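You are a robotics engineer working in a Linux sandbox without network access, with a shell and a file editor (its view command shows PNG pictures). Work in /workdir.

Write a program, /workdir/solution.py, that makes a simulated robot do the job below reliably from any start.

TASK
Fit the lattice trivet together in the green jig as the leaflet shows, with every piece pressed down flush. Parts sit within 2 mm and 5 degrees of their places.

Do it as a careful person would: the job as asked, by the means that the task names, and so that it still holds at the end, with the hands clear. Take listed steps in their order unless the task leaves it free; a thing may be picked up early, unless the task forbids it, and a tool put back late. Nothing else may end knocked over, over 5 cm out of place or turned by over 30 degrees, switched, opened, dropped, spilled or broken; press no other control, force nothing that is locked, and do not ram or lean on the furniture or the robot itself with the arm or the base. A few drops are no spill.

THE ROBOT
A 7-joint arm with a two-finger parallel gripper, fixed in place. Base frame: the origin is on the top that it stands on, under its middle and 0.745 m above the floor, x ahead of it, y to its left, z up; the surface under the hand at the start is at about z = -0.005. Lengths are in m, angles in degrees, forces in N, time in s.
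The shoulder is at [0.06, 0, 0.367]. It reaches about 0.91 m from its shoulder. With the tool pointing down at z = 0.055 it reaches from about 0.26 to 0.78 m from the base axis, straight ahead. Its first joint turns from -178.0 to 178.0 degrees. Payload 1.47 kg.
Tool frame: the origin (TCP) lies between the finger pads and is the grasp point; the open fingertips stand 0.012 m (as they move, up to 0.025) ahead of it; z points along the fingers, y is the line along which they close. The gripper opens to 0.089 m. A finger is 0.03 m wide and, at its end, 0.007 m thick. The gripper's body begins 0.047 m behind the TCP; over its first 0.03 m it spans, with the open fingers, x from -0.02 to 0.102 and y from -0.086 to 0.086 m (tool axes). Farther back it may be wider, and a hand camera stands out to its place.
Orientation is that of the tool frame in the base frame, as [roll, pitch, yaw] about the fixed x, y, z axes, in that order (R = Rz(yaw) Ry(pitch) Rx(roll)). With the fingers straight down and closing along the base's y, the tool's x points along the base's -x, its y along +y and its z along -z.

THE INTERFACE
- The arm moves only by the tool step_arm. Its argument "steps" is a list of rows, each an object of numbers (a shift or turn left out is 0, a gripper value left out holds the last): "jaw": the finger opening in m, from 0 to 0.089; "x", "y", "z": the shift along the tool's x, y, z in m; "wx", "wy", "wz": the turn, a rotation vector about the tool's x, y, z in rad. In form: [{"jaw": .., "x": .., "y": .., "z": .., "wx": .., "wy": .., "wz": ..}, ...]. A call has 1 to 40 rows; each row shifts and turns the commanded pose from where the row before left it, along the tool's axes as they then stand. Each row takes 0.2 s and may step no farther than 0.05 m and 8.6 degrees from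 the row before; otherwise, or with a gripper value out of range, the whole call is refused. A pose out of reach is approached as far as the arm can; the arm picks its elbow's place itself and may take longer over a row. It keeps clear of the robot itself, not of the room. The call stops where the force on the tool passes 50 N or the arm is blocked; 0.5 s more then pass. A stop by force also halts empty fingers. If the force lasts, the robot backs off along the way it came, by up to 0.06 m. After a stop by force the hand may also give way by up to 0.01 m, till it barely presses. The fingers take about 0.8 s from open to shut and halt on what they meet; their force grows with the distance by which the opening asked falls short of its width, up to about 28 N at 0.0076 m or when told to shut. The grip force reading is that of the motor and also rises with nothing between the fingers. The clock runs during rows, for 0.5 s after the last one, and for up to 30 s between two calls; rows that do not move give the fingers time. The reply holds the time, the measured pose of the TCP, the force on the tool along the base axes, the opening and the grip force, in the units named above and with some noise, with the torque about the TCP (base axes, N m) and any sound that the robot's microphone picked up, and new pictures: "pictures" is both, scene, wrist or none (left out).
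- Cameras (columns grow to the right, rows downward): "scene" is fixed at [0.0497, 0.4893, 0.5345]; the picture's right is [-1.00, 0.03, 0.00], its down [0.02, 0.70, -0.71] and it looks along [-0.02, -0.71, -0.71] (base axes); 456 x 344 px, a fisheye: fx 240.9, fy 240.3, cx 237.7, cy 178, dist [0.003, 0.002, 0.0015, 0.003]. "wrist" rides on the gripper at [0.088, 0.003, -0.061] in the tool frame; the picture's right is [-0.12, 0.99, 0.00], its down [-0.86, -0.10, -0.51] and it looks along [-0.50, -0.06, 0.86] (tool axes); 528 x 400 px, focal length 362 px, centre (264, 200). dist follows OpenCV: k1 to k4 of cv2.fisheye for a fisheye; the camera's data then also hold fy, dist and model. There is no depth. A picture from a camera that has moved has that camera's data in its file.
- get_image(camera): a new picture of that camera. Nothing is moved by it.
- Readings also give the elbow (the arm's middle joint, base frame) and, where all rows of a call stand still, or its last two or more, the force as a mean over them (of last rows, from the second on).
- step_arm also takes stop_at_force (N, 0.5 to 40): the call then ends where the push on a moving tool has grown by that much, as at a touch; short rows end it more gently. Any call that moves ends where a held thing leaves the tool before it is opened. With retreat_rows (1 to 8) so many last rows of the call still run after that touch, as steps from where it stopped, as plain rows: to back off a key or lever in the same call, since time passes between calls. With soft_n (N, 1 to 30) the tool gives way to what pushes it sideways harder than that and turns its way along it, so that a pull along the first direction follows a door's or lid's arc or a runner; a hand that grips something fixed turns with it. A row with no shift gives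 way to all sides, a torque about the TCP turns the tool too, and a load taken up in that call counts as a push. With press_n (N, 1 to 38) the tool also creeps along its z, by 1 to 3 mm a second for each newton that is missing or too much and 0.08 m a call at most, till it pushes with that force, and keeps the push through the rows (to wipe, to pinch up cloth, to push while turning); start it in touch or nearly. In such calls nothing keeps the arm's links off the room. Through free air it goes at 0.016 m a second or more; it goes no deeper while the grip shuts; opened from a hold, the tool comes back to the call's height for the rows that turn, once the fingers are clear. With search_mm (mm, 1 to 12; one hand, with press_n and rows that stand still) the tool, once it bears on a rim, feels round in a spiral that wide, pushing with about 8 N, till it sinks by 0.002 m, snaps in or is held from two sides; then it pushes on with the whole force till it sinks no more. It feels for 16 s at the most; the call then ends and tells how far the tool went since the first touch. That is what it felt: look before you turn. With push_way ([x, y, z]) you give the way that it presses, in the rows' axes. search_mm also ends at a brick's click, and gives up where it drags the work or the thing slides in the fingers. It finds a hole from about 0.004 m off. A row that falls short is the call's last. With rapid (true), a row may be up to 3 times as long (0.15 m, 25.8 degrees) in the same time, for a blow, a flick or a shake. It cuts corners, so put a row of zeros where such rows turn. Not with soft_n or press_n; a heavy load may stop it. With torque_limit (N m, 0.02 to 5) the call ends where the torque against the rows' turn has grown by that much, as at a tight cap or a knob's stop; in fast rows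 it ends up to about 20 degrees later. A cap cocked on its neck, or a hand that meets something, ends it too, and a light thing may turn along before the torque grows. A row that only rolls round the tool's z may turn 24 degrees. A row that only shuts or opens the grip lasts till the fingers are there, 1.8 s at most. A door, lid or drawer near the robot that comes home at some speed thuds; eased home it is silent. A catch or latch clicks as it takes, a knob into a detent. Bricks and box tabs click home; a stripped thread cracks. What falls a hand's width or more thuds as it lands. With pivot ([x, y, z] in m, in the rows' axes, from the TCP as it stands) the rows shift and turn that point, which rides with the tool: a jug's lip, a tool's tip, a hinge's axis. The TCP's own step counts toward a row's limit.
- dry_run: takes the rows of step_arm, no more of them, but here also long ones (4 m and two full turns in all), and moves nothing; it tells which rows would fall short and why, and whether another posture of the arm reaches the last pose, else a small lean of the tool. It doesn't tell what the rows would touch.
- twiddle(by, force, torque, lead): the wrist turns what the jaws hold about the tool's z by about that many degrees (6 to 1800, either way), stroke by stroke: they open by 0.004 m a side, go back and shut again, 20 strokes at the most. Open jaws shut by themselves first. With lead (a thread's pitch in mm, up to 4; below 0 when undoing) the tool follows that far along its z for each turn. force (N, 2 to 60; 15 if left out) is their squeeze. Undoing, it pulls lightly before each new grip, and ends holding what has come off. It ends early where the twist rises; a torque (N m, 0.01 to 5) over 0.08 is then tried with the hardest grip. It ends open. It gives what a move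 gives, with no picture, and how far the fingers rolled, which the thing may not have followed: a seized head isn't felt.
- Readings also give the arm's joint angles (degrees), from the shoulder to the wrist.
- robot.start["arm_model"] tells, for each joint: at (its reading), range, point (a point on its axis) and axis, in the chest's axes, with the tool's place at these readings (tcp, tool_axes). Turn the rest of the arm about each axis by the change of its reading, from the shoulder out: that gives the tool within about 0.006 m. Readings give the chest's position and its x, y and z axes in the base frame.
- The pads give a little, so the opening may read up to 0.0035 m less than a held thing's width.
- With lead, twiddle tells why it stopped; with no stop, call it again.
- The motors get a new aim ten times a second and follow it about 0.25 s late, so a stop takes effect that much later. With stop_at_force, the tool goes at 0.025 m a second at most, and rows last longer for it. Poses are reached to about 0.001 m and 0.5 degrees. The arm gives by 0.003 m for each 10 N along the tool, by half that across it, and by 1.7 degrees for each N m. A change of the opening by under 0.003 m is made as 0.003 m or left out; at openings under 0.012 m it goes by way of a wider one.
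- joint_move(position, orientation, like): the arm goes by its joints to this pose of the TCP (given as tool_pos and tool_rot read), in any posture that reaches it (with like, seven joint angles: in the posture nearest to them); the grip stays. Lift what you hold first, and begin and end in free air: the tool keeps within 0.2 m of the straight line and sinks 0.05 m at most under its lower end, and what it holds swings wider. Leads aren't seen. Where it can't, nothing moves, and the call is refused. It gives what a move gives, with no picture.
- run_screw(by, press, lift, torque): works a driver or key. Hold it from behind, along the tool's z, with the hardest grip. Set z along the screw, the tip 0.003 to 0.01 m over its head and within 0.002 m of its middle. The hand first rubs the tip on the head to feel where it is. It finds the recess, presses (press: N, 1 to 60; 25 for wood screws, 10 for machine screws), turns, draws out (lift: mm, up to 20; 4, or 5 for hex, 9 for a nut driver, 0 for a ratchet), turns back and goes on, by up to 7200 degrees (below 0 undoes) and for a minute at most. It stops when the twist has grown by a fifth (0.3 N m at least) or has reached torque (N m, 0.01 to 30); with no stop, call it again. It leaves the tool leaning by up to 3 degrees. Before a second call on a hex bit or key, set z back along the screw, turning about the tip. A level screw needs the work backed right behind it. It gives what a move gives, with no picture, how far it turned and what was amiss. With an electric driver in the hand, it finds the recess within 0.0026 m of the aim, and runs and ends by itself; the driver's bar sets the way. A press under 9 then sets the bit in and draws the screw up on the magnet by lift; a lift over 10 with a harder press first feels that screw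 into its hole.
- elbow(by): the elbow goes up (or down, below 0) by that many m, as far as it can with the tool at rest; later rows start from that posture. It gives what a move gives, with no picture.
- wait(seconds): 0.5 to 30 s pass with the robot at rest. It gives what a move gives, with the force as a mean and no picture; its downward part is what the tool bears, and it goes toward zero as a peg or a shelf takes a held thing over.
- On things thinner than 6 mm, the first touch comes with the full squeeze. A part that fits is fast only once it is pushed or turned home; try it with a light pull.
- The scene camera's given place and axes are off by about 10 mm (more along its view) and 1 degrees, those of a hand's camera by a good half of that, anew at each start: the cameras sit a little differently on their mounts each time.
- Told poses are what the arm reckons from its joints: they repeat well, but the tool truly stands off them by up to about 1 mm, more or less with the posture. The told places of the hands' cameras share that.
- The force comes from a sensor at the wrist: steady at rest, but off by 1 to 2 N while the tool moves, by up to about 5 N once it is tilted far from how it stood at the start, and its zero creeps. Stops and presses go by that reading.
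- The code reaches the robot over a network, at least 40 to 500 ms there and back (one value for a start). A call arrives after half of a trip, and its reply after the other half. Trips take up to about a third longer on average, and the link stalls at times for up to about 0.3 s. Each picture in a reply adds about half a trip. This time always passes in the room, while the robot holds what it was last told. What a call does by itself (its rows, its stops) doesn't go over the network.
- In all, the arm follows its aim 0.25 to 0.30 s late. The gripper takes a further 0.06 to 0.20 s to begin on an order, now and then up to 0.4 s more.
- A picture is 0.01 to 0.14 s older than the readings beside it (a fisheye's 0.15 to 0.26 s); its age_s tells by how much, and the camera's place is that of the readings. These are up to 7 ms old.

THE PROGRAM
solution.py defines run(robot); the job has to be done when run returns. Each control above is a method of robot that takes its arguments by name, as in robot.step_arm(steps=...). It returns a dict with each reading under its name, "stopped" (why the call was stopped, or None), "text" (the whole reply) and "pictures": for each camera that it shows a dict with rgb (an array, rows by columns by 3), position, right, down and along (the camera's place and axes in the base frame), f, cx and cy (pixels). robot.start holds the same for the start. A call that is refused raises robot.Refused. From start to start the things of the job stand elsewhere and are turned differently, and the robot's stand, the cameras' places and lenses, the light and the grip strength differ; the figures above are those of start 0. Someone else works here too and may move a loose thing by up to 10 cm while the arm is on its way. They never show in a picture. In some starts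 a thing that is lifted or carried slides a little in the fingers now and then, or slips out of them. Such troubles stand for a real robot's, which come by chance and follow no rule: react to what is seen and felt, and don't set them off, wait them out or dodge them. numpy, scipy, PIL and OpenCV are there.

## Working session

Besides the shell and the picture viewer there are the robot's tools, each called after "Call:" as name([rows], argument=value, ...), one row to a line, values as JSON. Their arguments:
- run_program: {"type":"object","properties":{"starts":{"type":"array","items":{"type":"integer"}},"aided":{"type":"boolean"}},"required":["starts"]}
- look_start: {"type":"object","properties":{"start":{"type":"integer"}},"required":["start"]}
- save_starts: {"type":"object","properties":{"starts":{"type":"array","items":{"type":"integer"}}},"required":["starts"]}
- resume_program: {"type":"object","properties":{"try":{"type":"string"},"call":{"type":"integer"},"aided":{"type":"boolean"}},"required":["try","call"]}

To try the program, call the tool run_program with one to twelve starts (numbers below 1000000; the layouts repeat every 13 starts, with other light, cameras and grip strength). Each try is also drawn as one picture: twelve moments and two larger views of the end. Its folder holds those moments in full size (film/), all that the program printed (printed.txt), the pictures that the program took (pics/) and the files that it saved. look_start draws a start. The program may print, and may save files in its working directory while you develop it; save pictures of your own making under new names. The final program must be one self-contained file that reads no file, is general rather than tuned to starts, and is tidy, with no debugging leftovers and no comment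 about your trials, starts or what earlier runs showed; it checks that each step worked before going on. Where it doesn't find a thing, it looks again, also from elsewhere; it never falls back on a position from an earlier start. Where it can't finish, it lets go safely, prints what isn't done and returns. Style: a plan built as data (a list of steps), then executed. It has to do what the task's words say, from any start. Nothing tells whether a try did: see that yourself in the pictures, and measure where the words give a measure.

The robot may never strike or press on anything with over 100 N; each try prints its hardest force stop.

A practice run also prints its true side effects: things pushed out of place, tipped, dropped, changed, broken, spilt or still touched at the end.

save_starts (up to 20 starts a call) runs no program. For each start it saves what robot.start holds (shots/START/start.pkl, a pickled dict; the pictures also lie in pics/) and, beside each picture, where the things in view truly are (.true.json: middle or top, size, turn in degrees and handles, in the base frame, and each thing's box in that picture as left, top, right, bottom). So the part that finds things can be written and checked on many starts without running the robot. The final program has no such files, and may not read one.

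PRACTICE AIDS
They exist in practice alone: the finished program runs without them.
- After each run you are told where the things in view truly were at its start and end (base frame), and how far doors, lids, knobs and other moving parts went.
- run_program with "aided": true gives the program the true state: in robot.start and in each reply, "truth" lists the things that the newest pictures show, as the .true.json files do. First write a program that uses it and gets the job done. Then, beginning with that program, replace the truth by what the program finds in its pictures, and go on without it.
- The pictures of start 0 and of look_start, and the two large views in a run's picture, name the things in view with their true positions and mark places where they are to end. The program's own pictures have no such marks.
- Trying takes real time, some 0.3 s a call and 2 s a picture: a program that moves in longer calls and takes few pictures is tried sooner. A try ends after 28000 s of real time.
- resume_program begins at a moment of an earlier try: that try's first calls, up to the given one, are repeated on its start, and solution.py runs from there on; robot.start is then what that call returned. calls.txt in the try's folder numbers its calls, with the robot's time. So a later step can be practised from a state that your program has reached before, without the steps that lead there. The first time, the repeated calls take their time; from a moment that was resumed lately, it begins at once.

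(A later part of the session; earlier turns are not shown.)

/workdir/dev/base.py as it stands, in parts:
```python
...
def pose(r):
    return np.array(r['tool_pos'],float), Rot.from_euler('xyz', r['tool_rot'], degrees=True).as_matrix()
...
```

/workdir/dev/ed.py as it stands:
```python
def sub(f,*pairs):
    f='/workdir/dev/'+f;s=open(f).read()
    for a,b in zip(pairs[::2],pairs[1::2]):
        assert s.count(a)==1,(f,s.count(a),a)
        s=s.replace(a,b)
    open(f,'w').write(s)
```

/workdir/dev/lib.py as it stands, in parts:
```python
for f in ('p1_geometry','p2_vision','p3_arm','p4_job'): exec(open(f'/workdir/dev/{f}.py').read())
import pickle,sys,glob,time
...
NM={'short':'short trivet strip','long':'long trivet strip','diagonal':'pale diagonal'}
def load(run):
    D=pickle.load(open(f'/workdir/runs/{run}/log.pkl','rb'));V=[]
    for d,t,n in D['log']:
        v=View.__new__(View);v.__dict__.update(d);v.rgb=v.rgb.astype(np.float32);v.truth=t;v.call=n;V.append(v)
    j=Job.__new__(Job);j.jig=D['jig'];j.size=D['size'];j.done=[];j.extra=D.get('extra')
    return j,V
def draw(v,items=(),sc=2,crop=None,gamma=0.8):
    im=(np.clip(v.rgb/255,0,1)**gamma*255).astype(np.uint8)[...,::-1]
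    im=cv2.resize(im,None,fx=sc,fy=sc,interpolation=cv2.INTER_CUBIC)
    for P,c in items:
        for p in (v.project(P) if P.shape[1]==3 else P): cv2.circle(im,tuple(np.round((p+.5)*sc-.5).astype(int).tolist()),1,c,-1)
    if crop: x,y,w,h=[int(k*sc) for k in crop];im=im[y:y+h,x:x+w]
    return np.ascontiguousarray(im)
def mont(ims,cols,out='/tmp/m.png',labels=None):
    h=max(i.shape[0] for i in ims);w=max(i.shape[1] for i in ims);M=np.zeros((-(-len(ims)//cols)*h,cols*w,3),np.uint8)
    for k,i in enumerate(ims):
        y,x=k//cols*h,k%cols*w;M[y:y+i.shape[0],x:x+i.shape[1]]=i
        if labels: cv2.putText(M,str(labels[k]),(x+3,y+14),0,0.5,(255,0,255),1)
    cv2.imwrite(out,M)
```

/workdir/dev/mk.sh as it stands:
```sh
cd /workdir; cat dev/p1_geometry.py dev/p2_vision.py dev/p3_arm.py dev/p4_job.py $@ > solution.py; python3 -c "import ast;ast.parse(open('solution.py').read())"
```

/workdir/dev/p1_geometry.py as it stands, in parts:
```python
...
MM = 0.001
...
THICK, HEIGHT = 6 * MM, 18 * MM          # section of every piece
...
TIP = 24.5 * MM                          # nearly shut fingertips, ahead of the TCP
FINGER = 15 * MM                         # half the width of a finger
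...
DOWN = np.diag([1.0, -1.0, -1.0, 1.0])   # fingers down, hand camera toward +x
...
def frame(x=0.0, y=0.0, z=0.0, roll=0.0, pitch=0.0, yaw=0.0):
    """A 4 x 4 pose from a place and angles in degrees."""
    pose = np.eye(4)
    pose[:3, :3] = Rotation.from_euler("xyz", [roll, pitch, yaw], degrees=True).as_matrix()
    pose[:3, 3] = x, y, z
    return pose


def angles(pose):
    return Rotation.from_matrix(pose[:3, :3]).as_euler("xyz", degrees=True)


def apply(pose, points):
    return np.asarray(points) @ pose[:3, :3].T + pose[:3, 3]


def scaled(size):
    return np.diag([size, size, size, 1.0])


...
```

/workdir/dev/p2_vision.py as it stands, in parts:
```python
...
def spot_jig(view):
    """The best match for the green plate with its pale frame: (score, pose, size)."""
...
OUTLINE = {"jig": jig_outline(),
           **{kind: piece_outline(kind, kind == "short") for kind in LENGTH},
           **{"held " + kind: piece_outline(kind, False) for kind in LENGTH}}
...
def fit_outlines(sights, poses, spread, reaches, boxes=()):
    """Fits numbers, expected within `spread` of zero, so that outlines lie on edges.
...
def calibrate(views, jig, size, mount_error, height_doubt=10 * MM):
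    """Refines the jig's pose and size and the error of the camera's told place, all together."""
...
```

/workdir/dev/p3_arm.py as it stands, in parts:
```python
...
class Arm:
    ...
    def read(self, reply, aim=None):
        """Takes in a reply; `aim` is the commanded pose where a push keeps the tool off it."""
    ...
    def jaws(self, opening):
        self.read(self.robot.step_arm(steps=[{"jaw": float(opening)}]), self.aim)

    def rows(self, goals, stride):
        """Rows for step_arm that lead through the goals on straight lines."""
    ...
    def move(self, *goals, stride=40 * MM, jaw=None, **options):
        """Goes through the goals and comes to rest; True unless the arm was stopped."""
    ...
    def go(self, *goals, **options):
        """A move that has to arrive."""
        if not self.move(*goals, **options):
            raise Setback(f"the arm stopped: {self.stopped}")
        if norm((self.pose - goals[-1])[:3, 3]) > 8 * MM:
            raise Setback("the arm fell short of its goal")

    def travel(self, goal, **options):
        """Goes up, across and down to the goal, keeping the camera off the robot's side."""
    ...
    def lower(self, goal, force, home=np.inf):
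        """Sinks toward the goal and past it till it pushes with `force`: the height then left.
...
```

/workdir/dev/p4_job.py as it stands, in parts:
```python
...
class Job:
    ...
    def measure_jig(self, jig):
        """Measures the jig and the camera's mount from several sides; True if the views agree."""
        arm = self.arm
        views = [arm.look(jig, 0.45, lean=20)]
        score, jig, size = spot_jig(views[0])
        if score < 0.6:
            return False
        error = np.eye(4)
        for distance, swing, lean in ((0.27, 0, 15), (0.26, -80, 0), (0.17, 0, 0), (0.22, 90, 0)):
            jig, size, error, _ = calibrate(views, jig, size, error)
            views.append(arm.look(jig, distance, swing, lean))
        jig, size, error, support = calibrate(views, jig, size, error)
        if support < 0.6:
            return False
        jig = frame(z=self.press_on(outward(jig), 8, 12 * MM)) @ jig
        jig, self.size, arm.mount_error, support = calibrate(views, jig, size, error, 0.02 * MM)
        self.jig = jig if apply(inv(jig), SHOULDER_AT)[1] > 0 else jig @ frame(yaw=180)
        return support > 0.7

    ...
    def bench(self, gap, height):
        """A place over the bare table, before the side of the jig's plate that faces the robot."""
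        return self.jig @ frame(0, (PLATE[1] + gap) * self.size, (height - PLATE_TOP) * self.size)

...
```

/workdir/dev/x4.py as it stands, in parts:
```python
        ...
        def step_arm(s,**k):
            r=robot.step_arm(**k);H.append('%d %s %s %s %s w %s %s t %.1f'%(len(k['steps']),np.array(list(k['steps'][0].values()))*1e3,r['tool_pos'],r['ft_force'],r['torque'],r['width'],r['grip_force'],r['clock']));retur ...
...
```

```bash
cd /workdir; for s in 6 11 4; do echo S$s; grep -v "END\|cal \|spot" runs/020_start$s/out.txt | grep -v "^ view" | cut -c1-140 | head -$([ $s = 6 ] && echo 9 || echo 40); done; grep "view" runs/020_start6/out.txt | sed -n 8,14p
```

```text
S6
  pressF 8 [-1.1  0.1  6.9]
  press 8 -1.8 call 28
  jig True (array([ 363.55, -376.21,    4.7 ]), np.float64(-6.023019692428505)) 1.0394439192299971 [-0.85  0.56 -1.07] [-0.05 -0.29 -0.11]
===== short strip 1 call 28
  measure upright short [ 0.89  1.62 -0.18  0.    1.11] sup 0.92 ends 0.72 n 112 TRUE [ 4.2 -4.9  0.2] yaw -0 tilt 0
  measure upright short [ 0.97  0.88 -0.27  0.    1.12] sup 0.92 ends 0.75 n 112 TRUE [ 3.7 -5.6  0.3] yaw -0 tilt 0
  measure upright short [ 4.2  -0.79 -0.21  0.   -0.96] sup 0.90 ends 0.88 n 94 TRUE [ 3.8 -6.7  0.2] yaw -0 tilt 0
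  measure grasp short [-0.87  2.37 -0.01  0.   -0.04] sup 0.31 ends 0.16 n 112 TRUE [ 5.1 -7.3  0.2] yaw -0 tilt 0
short strip 1: the piece isn't where it was seen
S11
  pressF 8 [0.2 0.2 5.4]
  press 8 -0.3 call 25
  jig True (array([ 499.31, -321.33,    8.3 ]), np.float64(6.432985463208826)) 1.0170829727436295 [ 1.76 -2.01  1.65] [-0.31 -0.14  0.23]
===== short strip 1 call 25
  measure upright short [ 0.26 -1.39 -0.23  0.   -0.58] sup 0.97 ends 0.94 n 112 TRUE [-0.8 -1.  -0.2] yaw 1 tilt 0
  measure upright short [ 0.2   0.01 -0.2   0.    0.99] sup 0.96 ends 0.94 n 112 TRUE [-0.6 -1.3 -0.2] yaw 0 tilt 0
  measure upright short [ 0.16 -0.52 -0.2   0.    0.69] sup 0.90 ends 0.91 n 112 TRUE [-0.7 -0.3 -0.2] yaw 0 tilt 0
  measure grasp short [-0.5  -0.64 -0.19  0.   -0.03] sup 0.89 ends 0.75 n 112 TRUE [-0.3 -0.4  0. ] yaw 1 tilt 0
  hold [ 0.15  0.   15.25] [180.    0.1   0. ] w 0.006 27.5 call 46
   INJECT 0.003083154041275793 call 47
short strip 1: the arm stopped: injected drop
  measure seated short [ 0.   -0.32  0.12 -0.   -0.02] sup 0.38 ends 0.00 n 112 TRUE [-180.   228.1   -2.6] yaw 65 tilt 0
  stray None
  measure upright short [ 0.49 -1.24 -0.23 -0.   -0.96] sup 0.93 ends 0.78 n 112 TRUE [ 0.3 -0.5 -0.2] yaw -0 tilt 0
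  measure upright short [ 1.9   0.23 -0.29  0.    0.97] sup 1.00 ends 1.00 n 112 TRUE [-0.6 -0.2 -0.1] yaw 0 tilt 0
  measure upright short [ 0.48 -0.37 -0.25  0.    0.85] sup 0.87 ends 0.88 n 112 TRUE [-0.5 -0.6 -0.2] yaw 0 tilt 0
  measure grasp short [-0.08 -0.16 -0.45  0.   -0.04] sup 0.93 ends 0.75 n 112 TRUE [ 0.4 -0.4  0.3] yaw 0 tilt 0
  hold [-0.28  0.   15.21] [180.  -0.   0.] w 0.006 27.8 call 81
  measure insert held short [ 0.   -0.12  0.    0.   -0.17] sup 0.88 ends 1.00 n 40 TRUE [-0.1 -0.9  1.1] yaw -0 tilt 0
  seat [-0.17 -0.07 -0.27] 0.03
  lower feel 4.5 left -0.6 off [0.46 0.12] F [-2.61 -1.71  7.5 ] T [0.02 0.13 0.  ] call 97
  measure seated short [ 0.25 -0.29 -0.18 -0.09 -0.1 ] sup 0.91 ends 0.81 n 112 TRUE [ 0.4 -0.5 -0.3] yaw -0 tilt 0
  pressF 20 [-1.1  2.2 20.2]
  press 20 -0.3 call 106
The trivet is fitted together and pressed flush.
cpu 10.002521996
S4
  pressF 8 [-0.2  0.6  4.9]
  press 8 -0.7 call 25
  jig True (array([367.05, 404.54,  10.3 ]), np.float64(87.41780080408414)) 0.9575650737294035 [-0.81  2.69  3.14] [-0.43 -0.15 -1.04]
===== short strip 1 call 25
  measure upright short [ 0.66 -0.28 -0.31  0.   -0.1 ] sup 0.87 ends 0.78 n 112 TRUE [-0.8 -0.5  0.3] yaw 0 tilt 0
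  measure upright short [ 1.19  0.85 -0.29  0.   -0.04] sup 0.96 ends 0.88 n 112 TRUE [-0.  -0.4  0.3] yaw 0 tilt 0
  measure upright short [ 0.78 -0.46 -0.29  0.   -0.08] sup 0.92 ends 0.78 n 112 TRUE [-0.4 -0.5  0.3] yaw 0 tilt 0
  measure grasp short [-0.29  0.09 -0.07  0.   -0.01] sup 0.89 ends 0.72 n 112 TRUE [ 0.3 -0.5  0.4] yaw 0 tilt 0
  hold [-0.35  0.   15.54] [180.    0.3   0. ] w 0.0056 26.8 call 46
   INJECT 0.47131587826736676 call 47
short strip 1: the arm stopped: injected drop
  measure seated short [-1.01  0.21  0.11 -0.03  0.01] sup 0.43 ends 0.12 n 112 TRUE [-141.6  147.8  -17. ] yaw 58 tilt 90
  stray (array([107.69, 137.77,  -8.99]), array([  0.  ,  -0.34, -31.29]), 'TRUE [-10.7  -0.8   0.8] yaw -1 tilt 90')
   !! 65 stopped in row 22: the force on the tool changed by as much as was asked; the commanded pose now lies on the r
  pinch [ 0.8   0.56 23.5 ] [-179.8    -0.06   -0.23] w 0.0173 call 67
  lower set_down 2 left -0.3 off [ 0.04 -0.67] F [0.19 0.11 2.6 ] T [-0.01  0.2   0.01] call 76
  side -1
   !! 84 stopped in row 20: the force on the tool changed by as much as was asked; the commanded pose now lies on the r
  pinch [-0.67 -0.02 26.62] [179.7   -0.3    0.08] w 0.0167 call 86
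  lower set_down 2 left 0.1 off [0.2  0.07] F [ 0.78 -1.31  4.8 ] T [-0.08 -0.14 -0.04] call 95
   !! 100 stopped in row 22: the force on the tool changed by as much as was asked; the commanded pose now lies on the r
  pinch [-0.74  0.12 23.12] [-179.9    -0.2    -0.32] w 0.0173 call 102
  lower set_down 2 left 0.0 off [0.45 0.11] F [-1.02  0.45  3.  ] T [-0.   -0.16  0.04] call 112
  pressF 4 [-0.4 -0.9  3.2]
  press 4 -0.1 call 119
   !! 121 stopped in row 18: the force on the tool changed by as much as was asked; the commanded pose now lies on the r
  tipped call 123
   !! 125 stopped in row 17: the force on the tool changed by as much as was asked; the commanded pose now lies on the r
short strip 1: the fingers shut to 0.0 mm
  measure seated short [-1.    0.19  0.11 -0.03  0.01] sup 0.44 ends 0.12 n 112 TRUE [-100.6   59.5  -17. ] yaw -89 tilt 90
  stray (array([ 13.58, 101.73,  -6.22]), array([-0.  , -0.17,  0.14]), 'TRUE [-3.7 -0.1 -2.1] yaw 0 tilt 90')
   !! 144 stopped in row 17: the force on the tool changed by as much as was asked; the commanded pose now lies on the r
   !! 146 stopped in row 17: the force on the tool changed by as much as was asked; the commanded pose now lies on the r
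   !! 148 stopped in row 17: the force on the tool changed by as much as was asked; the commanded pose now lies on the r
   !! 150 stopped in row 17: the force on the tool changed by as much as was asked; the commanded pose now lies on the r
   !! 152 stopped in row 17: the force on the tool changed by as much as was asked; the commanded pose now lies on the r
short strip 1: there is no room for the fingers beside it
Stopped: short strip 1 couldn't be fitted. Not done: short strip 1, short strip 2, short strip 3, long strip 1, long strip 2, long strip 3, 
cpu 10.112410105
 view 7 call 31 t 53.8 [93.2, -31.2, -110.0, 97.6, -39.4, 55.4, 25.7]
 view 8 call 34 t 59.2 [107.0, -42.4, -121.6, 106.2, -49.8, 48.3, 32.7]
 view 9 call 37 t 64.2 [49.0, -25.8, -41.6, 139.2, -65.5, 64.5, 69.5]
 view 10 call 40 t 68.2 [122.0, -51.5, -122.6, 48.3, -41.7, 95.4, 17.2]
 view 11 call 43 t 72.3 [4.8, -59.0, -64.5, 145.6, -32.9, 39.1, 5.2]
 view 12 call 46 t 77.5 [113.3, -58.8, -127.4, 97.4, -56.7, 54.8, -10.2]
 view 13 call 52 t 86.0 [110.2, -45.1, -126.1, 98.2, -47.5, 50.2, 29.4]
```

```bash
cd /workdir; cat > /tmp/a.py <<'EOF'
exec(open('/workdir/dev/lib.py').read())
j,V=load('020_start6');ims=[]
for k in (4,6,8,9,10,12):
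    v=V[k];it=[(apply(j.jig@scaled(j.size),OUTLINE['jig'][0]),(0,0,255))]
    for t in v.truth:
        for kind in NM:
            if t['name']==NM[kind]: it.append((apply(frame(*t['centre'],yaw=t['yaw'])@scaled(j.size)@frame(z=.009),OUTLINE[kind][0][::2]),(255,255,0)))
    ims.append(draw(v,it,sc=1.2))
    f=fit_outlines([(v,'jig')],lambda x:[inv(v.camera)@j.jig@frame(*x[:3]*MM,yaw=x[3])@scaled(j.size)],(5,5,5,1),(7,4,2,1));print(k,f.values,f.support,f.count,v.focal,v.middle)
mont(ims,3)
EOF
OMP_NUM_THREADS=1 python3 /tmp/a.py; cat runs/020_start6/pics/000_wrist.json | head -c 700; grep -h "cal \|jig" runs/020_start6/out.txt
```

```text
4 [-2.9   1.15 -0.03  0.05] 0.5335689045936396 283 362.3 [263.5 199.5]
6 [ 1.55 -2.01 -0.95 -0.1 ] 0.5255972696245734 293 362.3 [263.5 199.5]
8 [ 0.   -0.46  0.26 -0.12] 1.0 8 362.3 [263.5 199.5]
9 [ 0.51  0.17 -1.1   0.03] 1.0 234 362.3 [263.5 199.5]
10 [ 0.92 -0.48  1.84 -0.02] 1.0 238 362.3 [263.5 199.5]
12 [0. 0. 0. 0.] 0.0 0 362.3 [263.5 199.5]
{"position": [0.4253, -0.0209, 0.2959], "right": [-0.0743, 0.9972, 0.0096], "down": [0.8165, 0.0553, 0.5747], "along": [0.5725, 0.0506, -0.8183], "f": 362.3, "cx": 264.0, "cy": 200.0, "age_s": 0.032}  cal [ 363.85 -379.04    5.04] 1.0368 sup 1.00 [ 0.5   0.84 -0.67]
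  cal [ 362.55 -377.07    2.16] 1.0437 sup 1.00 [ 0.58  0.02 -0.38]
  cal [ 363.26 -376.      7.04] 1.0389 sup 0.87 [-0.6   2.17 -3.02]
  cal [ 363.24 -376.01    6.52] 1.0388 sup 0.89 [-0.64  1.75 -2.47]
  cal [ 363.47 -376.12    6.55] 1.0384 sup 0.81 [-0.88  1.6  -2.37]
  cal [ 363.55 -376.21    4.7 ] 1.0394 sup 0.81 [-0.85  0.56 -1.07]
  jig True (array([ 363.55, -376.21,    4.7 ]), np.float64(-6.023019692428505)) 1.0394439192299971 [-0.85  0.56 -1.07] [-0.05 -0.29 -0.11]
```

View /tmp/m.png

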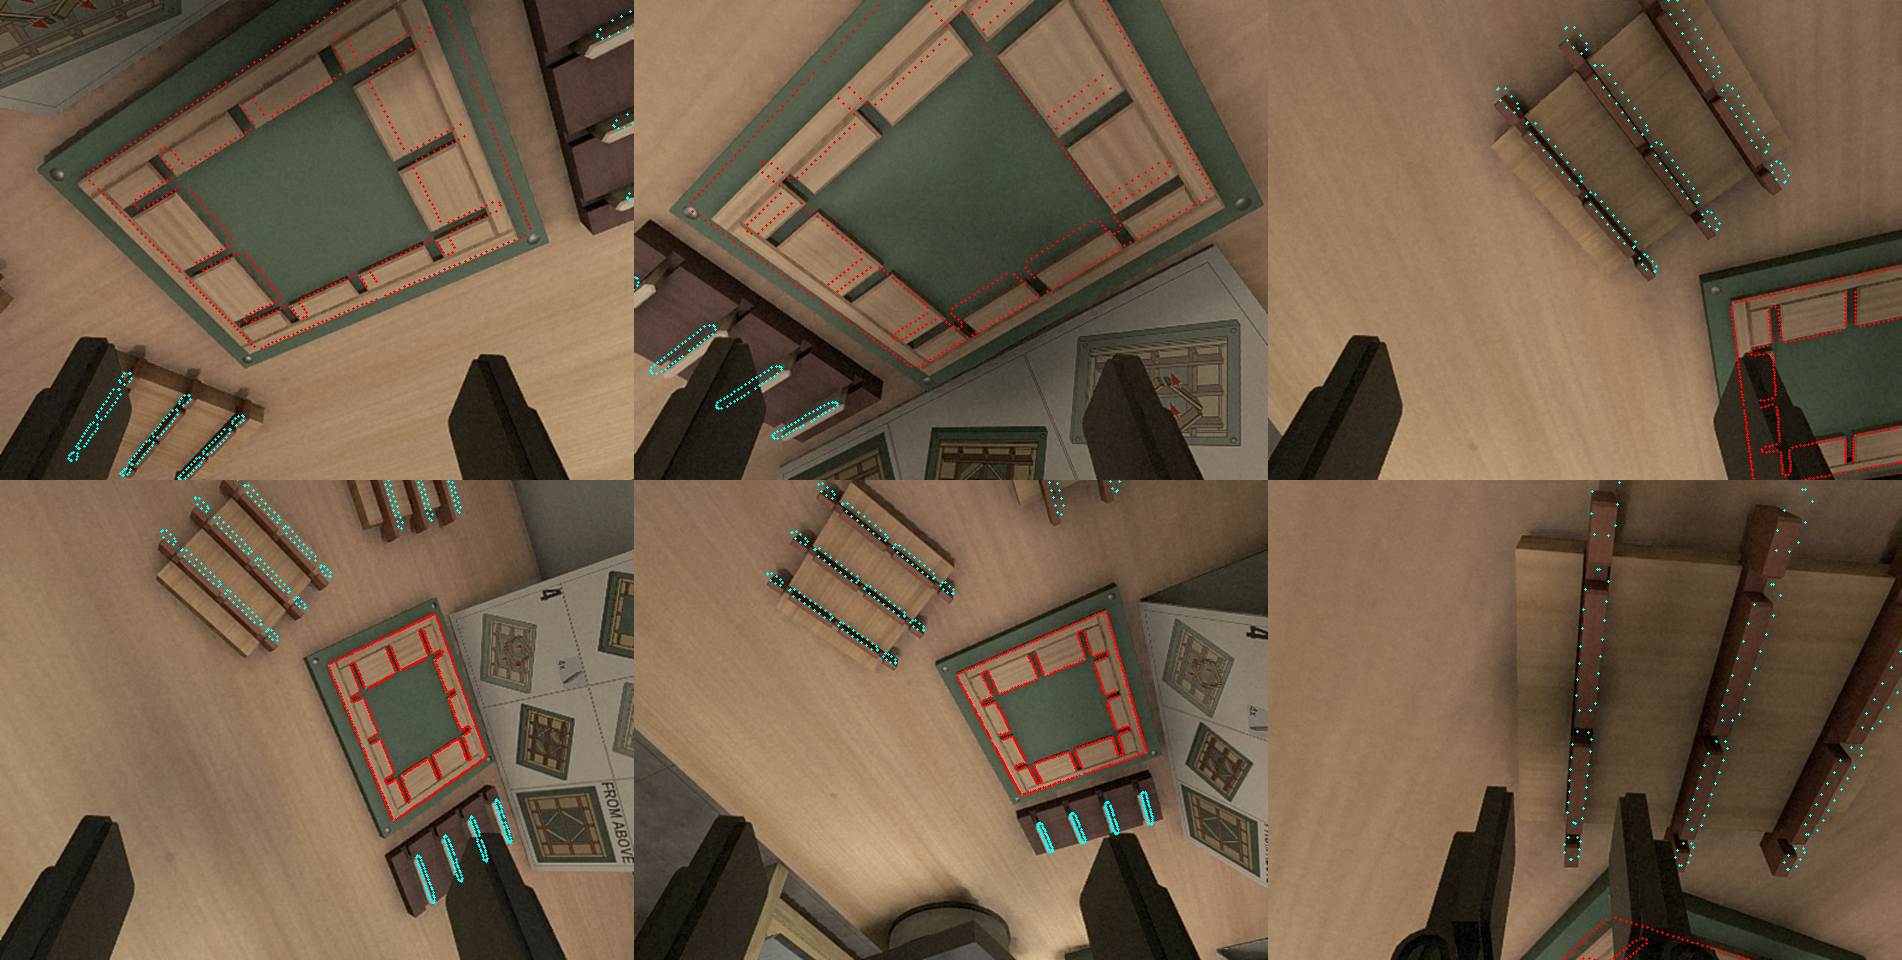

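```bash
cd /workdir; cat > /tmp/a.py <<'EOF'
exec(open('/workdir/dev/lib.py').read().replace("exec(open(f'/workdir/dev/{f}.py').read())","exec(open(f'/workdir/dev/{f}.py').read().replace('(7, 4, 1.9, 1)','RE'))"))
j,V=load('020_start6')
for RE in ((7,4,1.9,1),(16,10,6,3,1.9,1)):
    _,jig,size=spot_jig(V[2]);e=np.eye(4)
    for n in range(3,8):
        jig,size,e,s=calibrate(V[2:n],jig,size,e);print(jig[:3,3]*1e3,size,e[:3,3]*1e3,angles(e),s)
EOF
OMP_NUM_THREADS=1 python3 /tmp/a.py; grep -h -B1 "jig True" runs/01[89]*/out.txt | grep cal | cut -c30-
```

```text
[ 363.85 -379.04    5.04] 1.0367669913233524 [ 0.5   0.84 -0.67] [ 0.21 -0.21 -0.09] 1.0
[ 362.55 -377.07    2.16] 1.0436742590463095 [ 0.58  0.02 -0.38] [-0.13 -0.27 -0.37] 0.998587570621469
[ 363.26 -376.      7.04] 1.0388557130594636 [-0.6   2.17 -3.02] [ 0.   -0.29 -0.18] 0.8679435483870968
[ 363.24 -376.01    6.52] 1.0387763535428225 [-0.64  1.75 -2.47] [-0.05 -0.3  -0.05] 0.8869565217391304
[ 363.47 -376.12    6.55] 1.0383784920562895 [-0.88  1.6  -2.37] [-0.02 -0.28 -0.13] 0.8142758142758143
[ 363.85 -379.03    5.04] 1.0367671309162698 [ 0.5   0.84 -0.67] [ 0.21 -0.21 -0.09] 1.0
[ 362.55 -377.07    2.16] 1.0436694196495109 [ 0.58  0.02 -0.37] [-0.13 -0.27 -0.37] 0.998587570621469
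[ 368.44 -382.53    3.7 ] 1.0475876626251563 [ 0.49 -6.1  -5.66] [ 0.01 -0.42  0.38] 0.9979695431472081
[ 368.09 -382.6     4.66] 1.0494632234377417 [ 0.57 -5.76 -7.18] [-0.02 -0.38  0.26] 0.9973753280839895
[ 368.26 -382.39    4.25] 1.0494401077752666 [ 0.17 -5.83 -6.75] [-0.02 -0.33  0.1 ] 0.994256999282125
 ] 0.9959 sup 0.99 [ -0.34   2.54 -15.7 ]
 ] 1.0169 sup 0.99 [2.18 1.89 6.19]
 ] 1.0168 sup 0.99 [-5.82  2.03  7.01]
 ] 0.9693 sup 0.99 [ 2.33 -2.97 -3.85]
0.9576 sup 1.00 [-0.78  2.69  3.07]
 ] 0.9473 sup 0.99 [ 2.89 -3.75  6.46]
 ] 1.0133 sup 0.99 [ -0.33   2.35 -15.64]
 ] 1.0166 sup 0.99 [1.98 1.93 6.23]
 ] 1.0239 sup 1.00 [-0.44  5.59 -4.48]
 ] 1.0178 sup 1.00 [ 1.69 -2.06  1.28]
 ] 0.9881 sup 1.00 [3.7  2.15 1.86]
 ] 0.9470 sup 0.99 [ 2.67 -3.76  6.5 ]
 ] 1.0398 sup 0.81 [-0.77  0.36 -0.71]
0.9264 sup 0.99 [-0.17 -0.43  1.48]
 ] 0.9788 sup 1.00 [-1.94 -6.35  4.52]
 ] 0.9474 sup 1.00 [ 2.83 -2.89  1.62]
```

```bash
cd /workdir; cat > /tmp/e.py <<'EOF'
exec(open('/workdir/dev/ed.py').read())
sub('p2_vision.py','(7, 4, 1.9, 1)','(16, 10, 6, 3, 1.9, 1)')
sub('p4_job.py','((0.27, 0, 15), (0.26, -80, 0)','((0.27, -25, 15), (0.26, -80, 0)','if support < 0.6:\n            return False\n        jig = frame','if support < 0.9:\n            return False\n        jig = frame','return support > 0.7','return support > 0.9')
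EOF
python3 /tmp/e.py; cat > dev/x5.py <<'EOF'


def run(robot):
    np.set_printoptions(suppress=True,precision=1,linewidth=200)
    job=Job(robot);arm=job.arm;job.jig=frame(.36705,.40454,.0103,yaw=87.4178);job.size=.95757
    print(robot.start['text'][:400])
    def st(tag,r=None):
        t=''
        if r and r.get('truth'):
            t=min((x for x in r['truth'] if 'short trivet' in x['name']),key=lambda x:x['centre'][1]);t=(apply(inv(job.bench(0,0)),t['centre'])*1e3,t['tilt'])
        print(tag,apply(inv(job.bench(0,0)),apply(arm.pose,[0,0,TIP]))*1e3,job.jig[:3,:3].T@arm.force,arm.width,t)
    st('start')
    width, turns = HEIGHT * job.size, np.radians(np.arange(0, 86, 7))
    inward = width - (width - 1.2 * MM) * np.cos(turns) - (THICK - 2 * MM) * np.sin(turns)
    upward = (width - 2 * MM) * np.sin(turns) + 2 * MM * (np.cos(turns) - 1)
    for k,g in enumerate([arm.pose @ frame(0, y, -z) for y, z in zip(inward, upward)]):
        r=robot.step_arm(steps=arm.rows([g],1.5*MM),pictures='wrist' if k%2==0 else 'none');arm.read(r,g);st(k,r if k%2==0 else None)
EOF
sh dev/mk.sh dev/x5.py
```

```text
(no output)
```

Call:
resume_program(try="020_start4", call=121, aided=true)

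```text
start 4: the program crashed; ended at 219 s after 0 calls; force stops 0; side effects: trivet short0 is still touched; picture: runs/021_start4/film.png
truly, at the start (base frame, m): short trivet strip middle [0.163, 0.613, 0.017], turned -76.0 degrees; long trivet strip middle [0.406, 0.678, 0.017], turned 77.0 degrees; short trivet strip middle [0.205, 0.623, 0.017], turned -76.0 degrees; long trivet strip middle [0.448, 0.668, 0.017], turned 77.0 degrees; short trivet strip middle [0.247, 0.633, 0.017], turned -76.0 degrees; long trivet strip middle [0.49, 0.658, 0.017], turned 77.0 degrees; pale diagonal middle [0.188, 0.207, 0.017], turned 76.0 degrees; pale diagonal middle [0.23, 0.197, 0.017], turned 76.0 degrees; pale diagonal middle [0.272, 0.187, 0.017], turned 76.0 degrees; pale diagonal middle [0.314, 0.177, 0.017], turned 76.0 degrees; leaflet middle [0.576, 0.354, 0.122], turned -96.0 degrees; diagonal holder middle [0.251, 0.192, 0.007], turned -104.0 degrees; short strip holder middle [0.205, 0.623, 0.007], turned -76.0 degrees; long strip holder middle [0.448, 0.668, 0.007], turned -103.0 degrees
truly, at the end (base frame, m): short trivet strip middle [0.266, 0.42, 0.002], turned 87.0 degrees; long trivet strip middle [0.406, 0.678, 0.017], turned 77.0 degrees; short trivet strip middle [0.205, 0.623, 0.017], turned -76.0 degrees; long trivet strip middle [0.448, 0.668, 0.017], turned 77.0 degrees; short trivet strip middle [0.245, 0.636, 0.017], turned -76.0 degrees; long trivet strip middle [0.49, 0.658, 0.017], turned 77.0 degrees; pale diagonal middle [0.188, 0.207, 0.017], turned 76.0 degrees; pale diagonal middle [0.23, 0.197, 0.017], turned 76.0 degrees; pale diagonal middle [0.272, 0.187, 0.017], turned 76.0 degrees; short strip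 holder middle [0.205, 0.623, 0.007], turned -76.0 degrees; diagonal holder middle [0.251, 0.192, 0.007], turned -104.0 degrees; long strip holder middle [0.448, 0.668, 0.007], turned -103.0 degrees; leaflet middle [0.576, 0.354, 0.122], turned -96.0 degrees
Traceback (most recent call last):
  File "solution.py", line 956, in run
    job=Job(robot);arm=job.arm;job.jig=frame(.36705,.40454,.0103,yaw=87.4178);job.size=.95757
  File "solution.py", line 598, in __init__
    self.arm = Arm(robot)
               ~~~^^^^^^^
  File "solution.py", line 440, in __init__
    self.mount = inv(self.pose) @ told_pose(robot.start["pictures"]["wrist"])
                                            ~~~~~~~~~~~~~~~~~~~~~~~^^^^^^^^^
KeyError: 'wrist'
```

```bash
cd /workdir; sed -i "s/^    job=Job(robot);arm=job.arm;job.jig/    robot.start['pictures']=robot.get_image(camera='wrist')['pictures']\n    job=Job(robot);arm=job.arm;job.jig/" dev/x5.py; sh dev/mk.sh dev/x5.py
```

```text
(no output)
```

Call:
resume_program(try="020_start4", call=121, aided=true)

```text
start 4: the program ran to its end; ended at 233 s after 14 calls; force stops 0; side effects: none; picture: runs/022_start4/film.png
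truly, at the start (base frame, m): short trivet strip middle [0.163, 0.613, 0.017], turned -76.0 degrees; long trivet strip middle [0.406, 0.678, 0.017], turned 77.0 degrees; short trivet strip middle [0.205, 0.623, 0.017], turned -76.0 degrees; long trivet strip middle [0.448, 0.668, 0.017], turned 77.0 degrees; short trivet strip middle [0.247, 0.633, 0.017], turned -76.0 degrees; long trivet strip middle [0.49, 0.658, 0.017], turned 77.0 degrees; pale diagonal middle [0.188, 0.207, 0.017], turned 76.0 degrees; pale diagonal middle [0.23, 0.197, 0.017], turned 76.0 degrees; pale diagonal middle [0.272, 0.187, 0.017], turned 76.0 degrees; pale diagonal middle [0.314, 0.177, 0.017], turned 76.0 degrees; leaflet middle [0.576, 0.354, 0.122], turned -96.0 degrees; diagonal holder middle [0.251, 0.192, 0.007], turned -104.0 degrees; short strip holder middle [0.205, 0.623, 0.007], turned -76.0 degrees; long strip holder middle [0.448, 0.668, 0.007], turned -103.0 degrees
truly, at the end (base frame, m): short trivet strip middle [0.266, 0.419, 0.002], turned 87.0 degrees; long trivet strip middle [0.406, 0.678, 0.017], turned 77.0 degrees; short trivet strip middle [0.205, 0.623, 0.017], turned -76.0 degrees; long trivet strip middle [0.448, 0.668, 0.017], turned 77.0 degrees; short trivet strip middle [0.245, 0.636, 0.017], turned -76.0 degrees; long trivet strip middle [0.49, 0.658, 0.017], turned 77.0 degrees; pale diagonal middle [0.188, 0.207, 0.017], turned 76.0 degrees; pale diagonal middle [0.23, 0.197, 0.017], turned 76.0 degrees; pale diagonal middle [0.272, 0.187, 0.017], turned 76.0 degrees; pale diagonal middle [0.314, 0.177, 0.017], turned 76.0 degrees; diagonal holder middle [0.251, 0.192, 0.007], turned -104.0 degrees; short strip holder middle [0.205, 0.623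, 0.007], turned -76.0 degrees; leaflet middle [0.576, 0.354, 0.122], turned -96.0 degrees; long strip holder middle [0.448, 0.668, 0.007], turned -103.0 degrees
clock: 218.5
tool_pos: [0.2502, 0.4103, 0.0252]
tool_rot: [179.8, -0.2, 87.4]
ft_force: [-1.3, 0.1, 0.7]
torque: [-0.05, 0.01, 0.0]
width: 0.0
grip_force: 23.1
joint angles: [58.2, 34.3, 5.4, 129.9, -11.5, 16.0, -13.6]
elbow: [0.1652, 0.18, 0.5801]
joints allow a turn about the tool's z of: [240.0, -200.0]
chest position: [-0.0001, 0.0001, 0.3669]
chest axes: [[1.0, 0.0, 0.0], [0.0, 1.0, 0.0], [0.
start [ 0.6 25.   1.9] [0.  1.3 0.7] 0.0 
0 [ 0.6 24.9  1.9] [1.1 2.5 0.6] 0.0 (array([10.9,  9.7,  3.2]), 90)
1 [ 0.2 24.9  4.2] [1.1 2.5 0.2] 0.0 
2 [ 0.3 24.9  5.4] [0.2 1.2 0.1] 0.0 (array([9.9, 9.7, 5.2]), 80)
3 [ 0.5 24.4  7.4] [ 0.  -0.1 -0.1] 0.0 
4 [ 0.6 24.2  9.1] [0.1 0.1 0.2] 0.0 (array([9.9, 9.7, 3.2]), 90)
5 [ 0.  23.5 10.3] [ 0.2  0.1 -0.2] 0.0 
6 [ 0.5 22.1 11.4] [ 0.2 -0.1  0.2] 0.0 (array([9.9, 9.7, 3.2]), 90)
7 [ 0.1 21.  13.4] [0.2 0.2 0.3] 0.0 
8 [ 0.7 19.7 14.1] [-0.   0.2  0.1] 0.0 (array([9.9, 9.7, 3.2]), 90)
9 [ 0.1 19.  15.1] [-0.1  0.2  0. ] 0.0 
10 [ 0.7 17.4 14.9] [-0.   0.2 -0.2] 0.0 (array([9.9, 9.7, 3.2]), 90)
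11 [-0.1 15.5 16.2] [-0.   0.2  0.3] 0.0 
12 [ 0.6 14.4 15.9] [ 0.  -0.3  0.3] 0.0 (array([9.9, 9.7, 3.2]), 90)
```

```bash
cd /workdir; sed -i "s/(width - 1.2 \* MM)/(width - 3 * MM)/; s/(width - 2 \* MM) \* np.sin/(width - 3 * MM) * np.sin/; /robot.start\['text'\]/d" dev/x5.py; sh dev/mk.sh dev/x5.py; grep -o "stopped in row 18.*" -r runs/020_start4/*.txt | head -2
```

```text
runs/020_start4/out.txt:stopped in row 18: the force on the tool changed by as much as was asked; the commanded pose now lies on the r
```

Call:
resume_program(try="020_start4", call=121, aided=true)

```text
start 4: the program ran to its end; ended at 232 s after 14 calls; force stops 0; side effects: none; picture: runs/023_start4/film.png
truly, at the start (base frame, m): short trivet strip middle [0.163, 0.613, 0.017], turned -76.0 degrees; long trivet strip middle [0.406, 0.678, 0.017], turned 77.0 degrees; short trivet strip middle [0.205, 0.623, 0.017], turned -76.0 degrees; long trivet strip middle [0.448, 0.668, 0.017], turned 77.0 degrees; short trivet strip middle [0.247, 0.633, 0.017], turned -76.0 degrees; long trivet strip middle [0.49, 0.658, 0.017], turned 77.0 degrees; pale diagonal middle [0.188, 0.207, 0.017], turned 76.0 degrees; pale diagonal middle [0.23, 0.197, 0.017], turned 76.0 degrees; pale diagonal middle [0.272, 0.187, 0.017], turned 76.0 degrees; pale diagonal middle [0.314, 0.177, 0.017], turned 76.0 degrees; leaflet middle [0.576, 0.354, 0.122], turned -96.0 degrees; diagonal holder middle [0.251, 0.192, 0.007], turned -104.0 degrees; short strip holder middle [0.205, 0.623, 0.007], turned -76.0 degrees; long strip holder middle [0.448, 0.668, 0.007], turned -103.0 degrees
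truly, at the end (base frame, m): short trivet strip middle [0.264, 0.42, 0.002], turned 88.0 degrees; long trivet strip middle [0.406, 0.678, 0.017], turned 77.0 degrees; short trivet strip middle [0.205, 0.623, 0.017], turned -76.0 degrees; long trivet strip middle [0.448, 0.668, 0.017], turned 77.0 degrees; short trivet strip middle [0.245, 0.636, 0.017], turned -76.0 degrees; long trivet strip middle [0.49, 0.658, 0.017], turned 77.0 degrees; pale diagonal middle [0.188, 0.207, 0.017], turned 76.0 degrees; pale diagonal middle [0.23, 0.197, 0.017], turned 76.0 degrees; pale diagonal middle [0.272, 0.187, 0.017], turned 76.0 degrees; pale diagonal middle [0.314, 0.177, 0.017], turned 76.0 degrees; diagonal holder middle [0.251, 0.192, 0.007], turned -104.0 degrees; short strip holder middle [0.205, 0.623, 0.007], turned -76.0 degrees; leaflet middle [0.576, 0.354, 0.122], turned -96.0 degrees; long strip holder middle [0.448, 0.668, 0.007], turned -103.0 degrees
start [ 0.6 25.   1.9] [0.  1.3 0.7] 0.0 
0 [ 0.5 24.8  1.9] [0.6 5.1 1.5] 0.0 (array([10.9,  9.7,  3.2]), 90)
1 [ 0.7 24.7  3.5] [0.8 3.9 0.2] 0.0 
2 [ 0.7 24.7  5.5] [0.4 3.8 0.5] 0.0 (array([10.9,  9.7,  5.2]), 79)
3 [ 0.4 24.4  7.2] [0.  3.9 0.8] 0.0 
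4 [ 0.5 24.1  8.4] [0.1 4.  0.8] 0.0 (array([10.9,  9.7,  6.2]), 69)
5 [ 0.5 23.7  9.6] [-0.2  4.1  1.4] 0.0 
6 [ 0.9 21.6 10.8] [-0.1 -0.1  0. ] 0.0 (array([10.8, 11.7,  3.2]), 90)
7 [-0.1 20.3 11.7] [ 0.  -0.2 -0.1] 0.0 
8 [ 0.6 19.2 12.9] [ 0.1 -0.1  0.2] 0.0 (array([10.8, 11.7,  3.2]), 90)
9 [-0.1 18.1 13.8] [ 0.2  0.3 -0.1] 0.0 
10 [ 0.5 16.7 13.5] [0.1 0.2 0. ] 0.0 (array([10.8, 11.7,  3.2]), 90)
11 [-0.2 14.9 14.7] [ 0.1 -0.3  0. ] 0.0 
12 [ 0.4 13.7 14.4] [ 0.1  0.  -0.1] 0.0 (array([10.8, 11.7,  3.2]), 90)
```

```bash
cd /workdir; cat > dev/x5.py <<'EOF'


def run(robot):
    np.set_printoptions(suppress=True,precision=1,linewidth=200)
    robot.start['pictures']=robot.get_image(camera='wrist')['pictures']
    job=Job(robot);arm=job.arm;job.jig=frame(.36705,.40454,.0103,yaw=87.4178);job.size=.95757
    B=job.bench(0,0)
    def truth():
        r=robot.get_image(camera='wrist');t=min((x for x in r['truth'] if 'short trivet' in x['name']),key=lambda x:x['centre'][1]);return apply(inv(B),t['centre'])*1e3,t['tilt']
    arm.move(frame(z=.03)@arm.pose)
    for side,lean,gap,pre in VAR:
        if side=='y': R=frame(roll=-lean)@DOWN;corner=frame(0,-.005,-TIP)
        else: R=frame(roll=-lean)@frame(yaw=-90)@DOWN;corner=frame(-FINGER,0,-TIP)
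        g=job.bench(.055,0)@R@corner
        arm.travel(frame(z=.008)@g,jaw=0);h=arm.lower(g,2);g=frame(z=h+gap*MM)@g
        arm.go(frame(z=.003)@g);arm.go(g)
        d=B[:3,1]
        arm.move(frame(*-d*.045)@g,stride=2*MM,stop_at_force=5)
        p0=arm.pose;w=HEIGHT*job.size;turns=np.radians(np.arange(0,86,7))
        inward=w-(w-pre*MM)*np.cos(turns)-(THICK-3*MM)*np.sin(turns)
        upward=w*np.sin(turns)+3*MM*(np.cos(turns)-1)-2*MM*np.sin(turns)**2
        F=[]
        for k,(y,z) in enumerate(zip(inward,upward)):
            q=frame(*-d*y+[0,0,z])@p0;arm.read(robot.step_arm(steps=arm.rows([q],1.5*MM)),q);F.append('%.0f/%.0f'%(d@arm.force,arm.force[2]))
        arm.move(frame(z=30*MM)@arm.pose,stride=3*MM)
        c,t=truth();print(side,lean,gap,pre,'h %.1f y %.1f'%(h*1e3,(inv(B)@p0@inv(corner))[1,3]*1e3),' '.join(F),c,t)
        if abs(t-90)>45:
            top=job.bench(THICK/2,13*MM)@frame(z=TIP)@DOWN
            arm.travel(frame(z=.02)@top,jaw=.014);arm.go(top,stride=.004);arm.jaws(0);print('   w',arm.width)
            arm.go(frame(z=.003)@top,job.bench(.02,.003)@frame(roll=-28)@frame(z=.013+TIP)@DOWN,stride=.006);arm.jaws(.012);arm.move(arm.pose@frame(z=-.04),stride=.004)
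VAR=[('y',0,0.5,3),('y',15,0.7,3),('x',0,1,3),('x',15,1,3),('y',25,1.5,3),('x',0,2,3),('x',15,2,4)]
EOF
sh dev/mk.sh dev/x5.py
```

```text
(no output)
```

Call:
resume_program(try="020_start4", call=121, aided=true)

```text
start 4: the program ran to its end; ended at 462 s after 173 calls; force stops 0; side effects: none; picture: runs/024_start4/film.png
truly, at the start (base frame, m): short trivet strip middle [0.163, 0.613, 0.017], turned -76.0 degrees; long trivet strip middle [0.406, 0.678, 0.017], turned 77.0 degrees; short trivet strip middle [0.205, 0.623, 0.017], turned -76.0 degrees; long trivet strip middle [0.448, 0.668, 0.017], turned 77.0 degrees; short trivet strip middle [0.247, 0.633, 0.017], turned -76.0 degrees; long trivet strip middle [0.49, 0.658, 0.017], turned 77.0 degrees; pale diagonal middle [0.188, 0.207, 0.017], turned 76.0 degrees; pale diagonal middle [0.23, 0.197, 0.017], turned 76.0 degrees; pale diagonal middle [0.272, 0.187, 0.017], turned 76.0 degrees; pale diagonal middle [0.314, 0.177, 0.017], turned 76.0 degrees; leaflet middle [0.576, 0.354, 0.122], turned -96.0 degrees; diagonal holder middle [0.251, 0.192, 0.007], turned -104.0 degrees; short strip holder middle [0.205, 0.623, 0.007], turned -76.0 degrees; long strip holder middle [0.448, 0.668, 0.007], turned -103.0 degrees
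truly, at the end (base frame, m): short trivet strip middle [0.283, 0.43, 0.016], turned 118.0 degrees; long trivet strip middle [0.406, 0.678, 0.017], turned 77.0 degrees; short trivet strip middle [0.205, 0.623, 0.017], turned -76.0 degrees; long trivet strip middle [0.448, 0.668, 0.017], turned 77.0 degrees; short trivet strip middle [0.245, 0.636, 0.017], turned -76.0 degrees; long trivet strip middle [0.49, 0.658, 0.017], turned 77.0 degrees; pale diagonal middle [0.188, 0.207, 0.017], turned 76.0 degrees; pale diagonal middle [0.23, 0.197, 0.017], turned 76.0 degrees; diagonal holder middle [0.251, 0.192, 0.007], turned -104.0 degrees; short strip holder middle [0.205, 0.623, 0.007], turned -76.0 degrees; leaflet middle [0.576, 0.354, 0.122], turned -96.0 degrees; long strip holder middle [0.448, 0.668, 0.007], turned -103.0 degrees
y 0 0.5 3 h 0.2 y 20.0 4/2 4/-0 4/0 5/0 5/1 5/1 5/3 4/3 4/3 5/6 5/8 3/8 0/7 [12.2  3.8  9.2] 0
   w 0.0059
y 15 0.7 3 h 2.4 y 19.2 5/1 4/0 3/0 4/1 3/1 -1/-0 -1/-0 -1/-0 -1/0 -1/0 -1/-0 -1/-0 -1/-0 [12.8 10.8  3.2] 90
x 0 1 3 h 0.2 y 18.4 4/1 4/-1 4/-0 5/-0 5/0 6/1 6/2 7/3 -1/0 -1/-0 -0/0 -0/0 -0/0 [16.3 -0.  15.2] 74
x 15 1 3 h 7.6 y 7.5 -1/-0 -1/-0 -1/-0 -1/-0 -1/-0 -1/-0 -1/-1 -1/-0 -1/-0 -1/-0 -0/-0 -1/-0 -1/-1 [16.3 -0.  15.2] 74
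y 25 1.5 3 h 3.7 y 7.3 -1/0 -1/-0 -1/-0 -1/0 -1/0 -1/-0 -1/0 -1/-0 -1/-0 -1/-0 -1/0 -0/0 1/4 [20.6 -4.9 17.2] 74
x 0 2 3 h -0.1 y 9.1 0/0 0/0 0/0 -0/0 -0/0 0/0 -0/0 -0/0 0/1 -0/0 0/0 0/0 0/0 [21.6 -6.8 17.2] 75
x 15 2 4 h 7.6 y 6.9 -0/-0 -0/0 -0/-0 -1/0 -0/-0 -1/0 -1/0 -1/0 -1/0 -0/0 -0/-0 -1/0 -1/-0 [21.6 -6.8 17.2] 75
```

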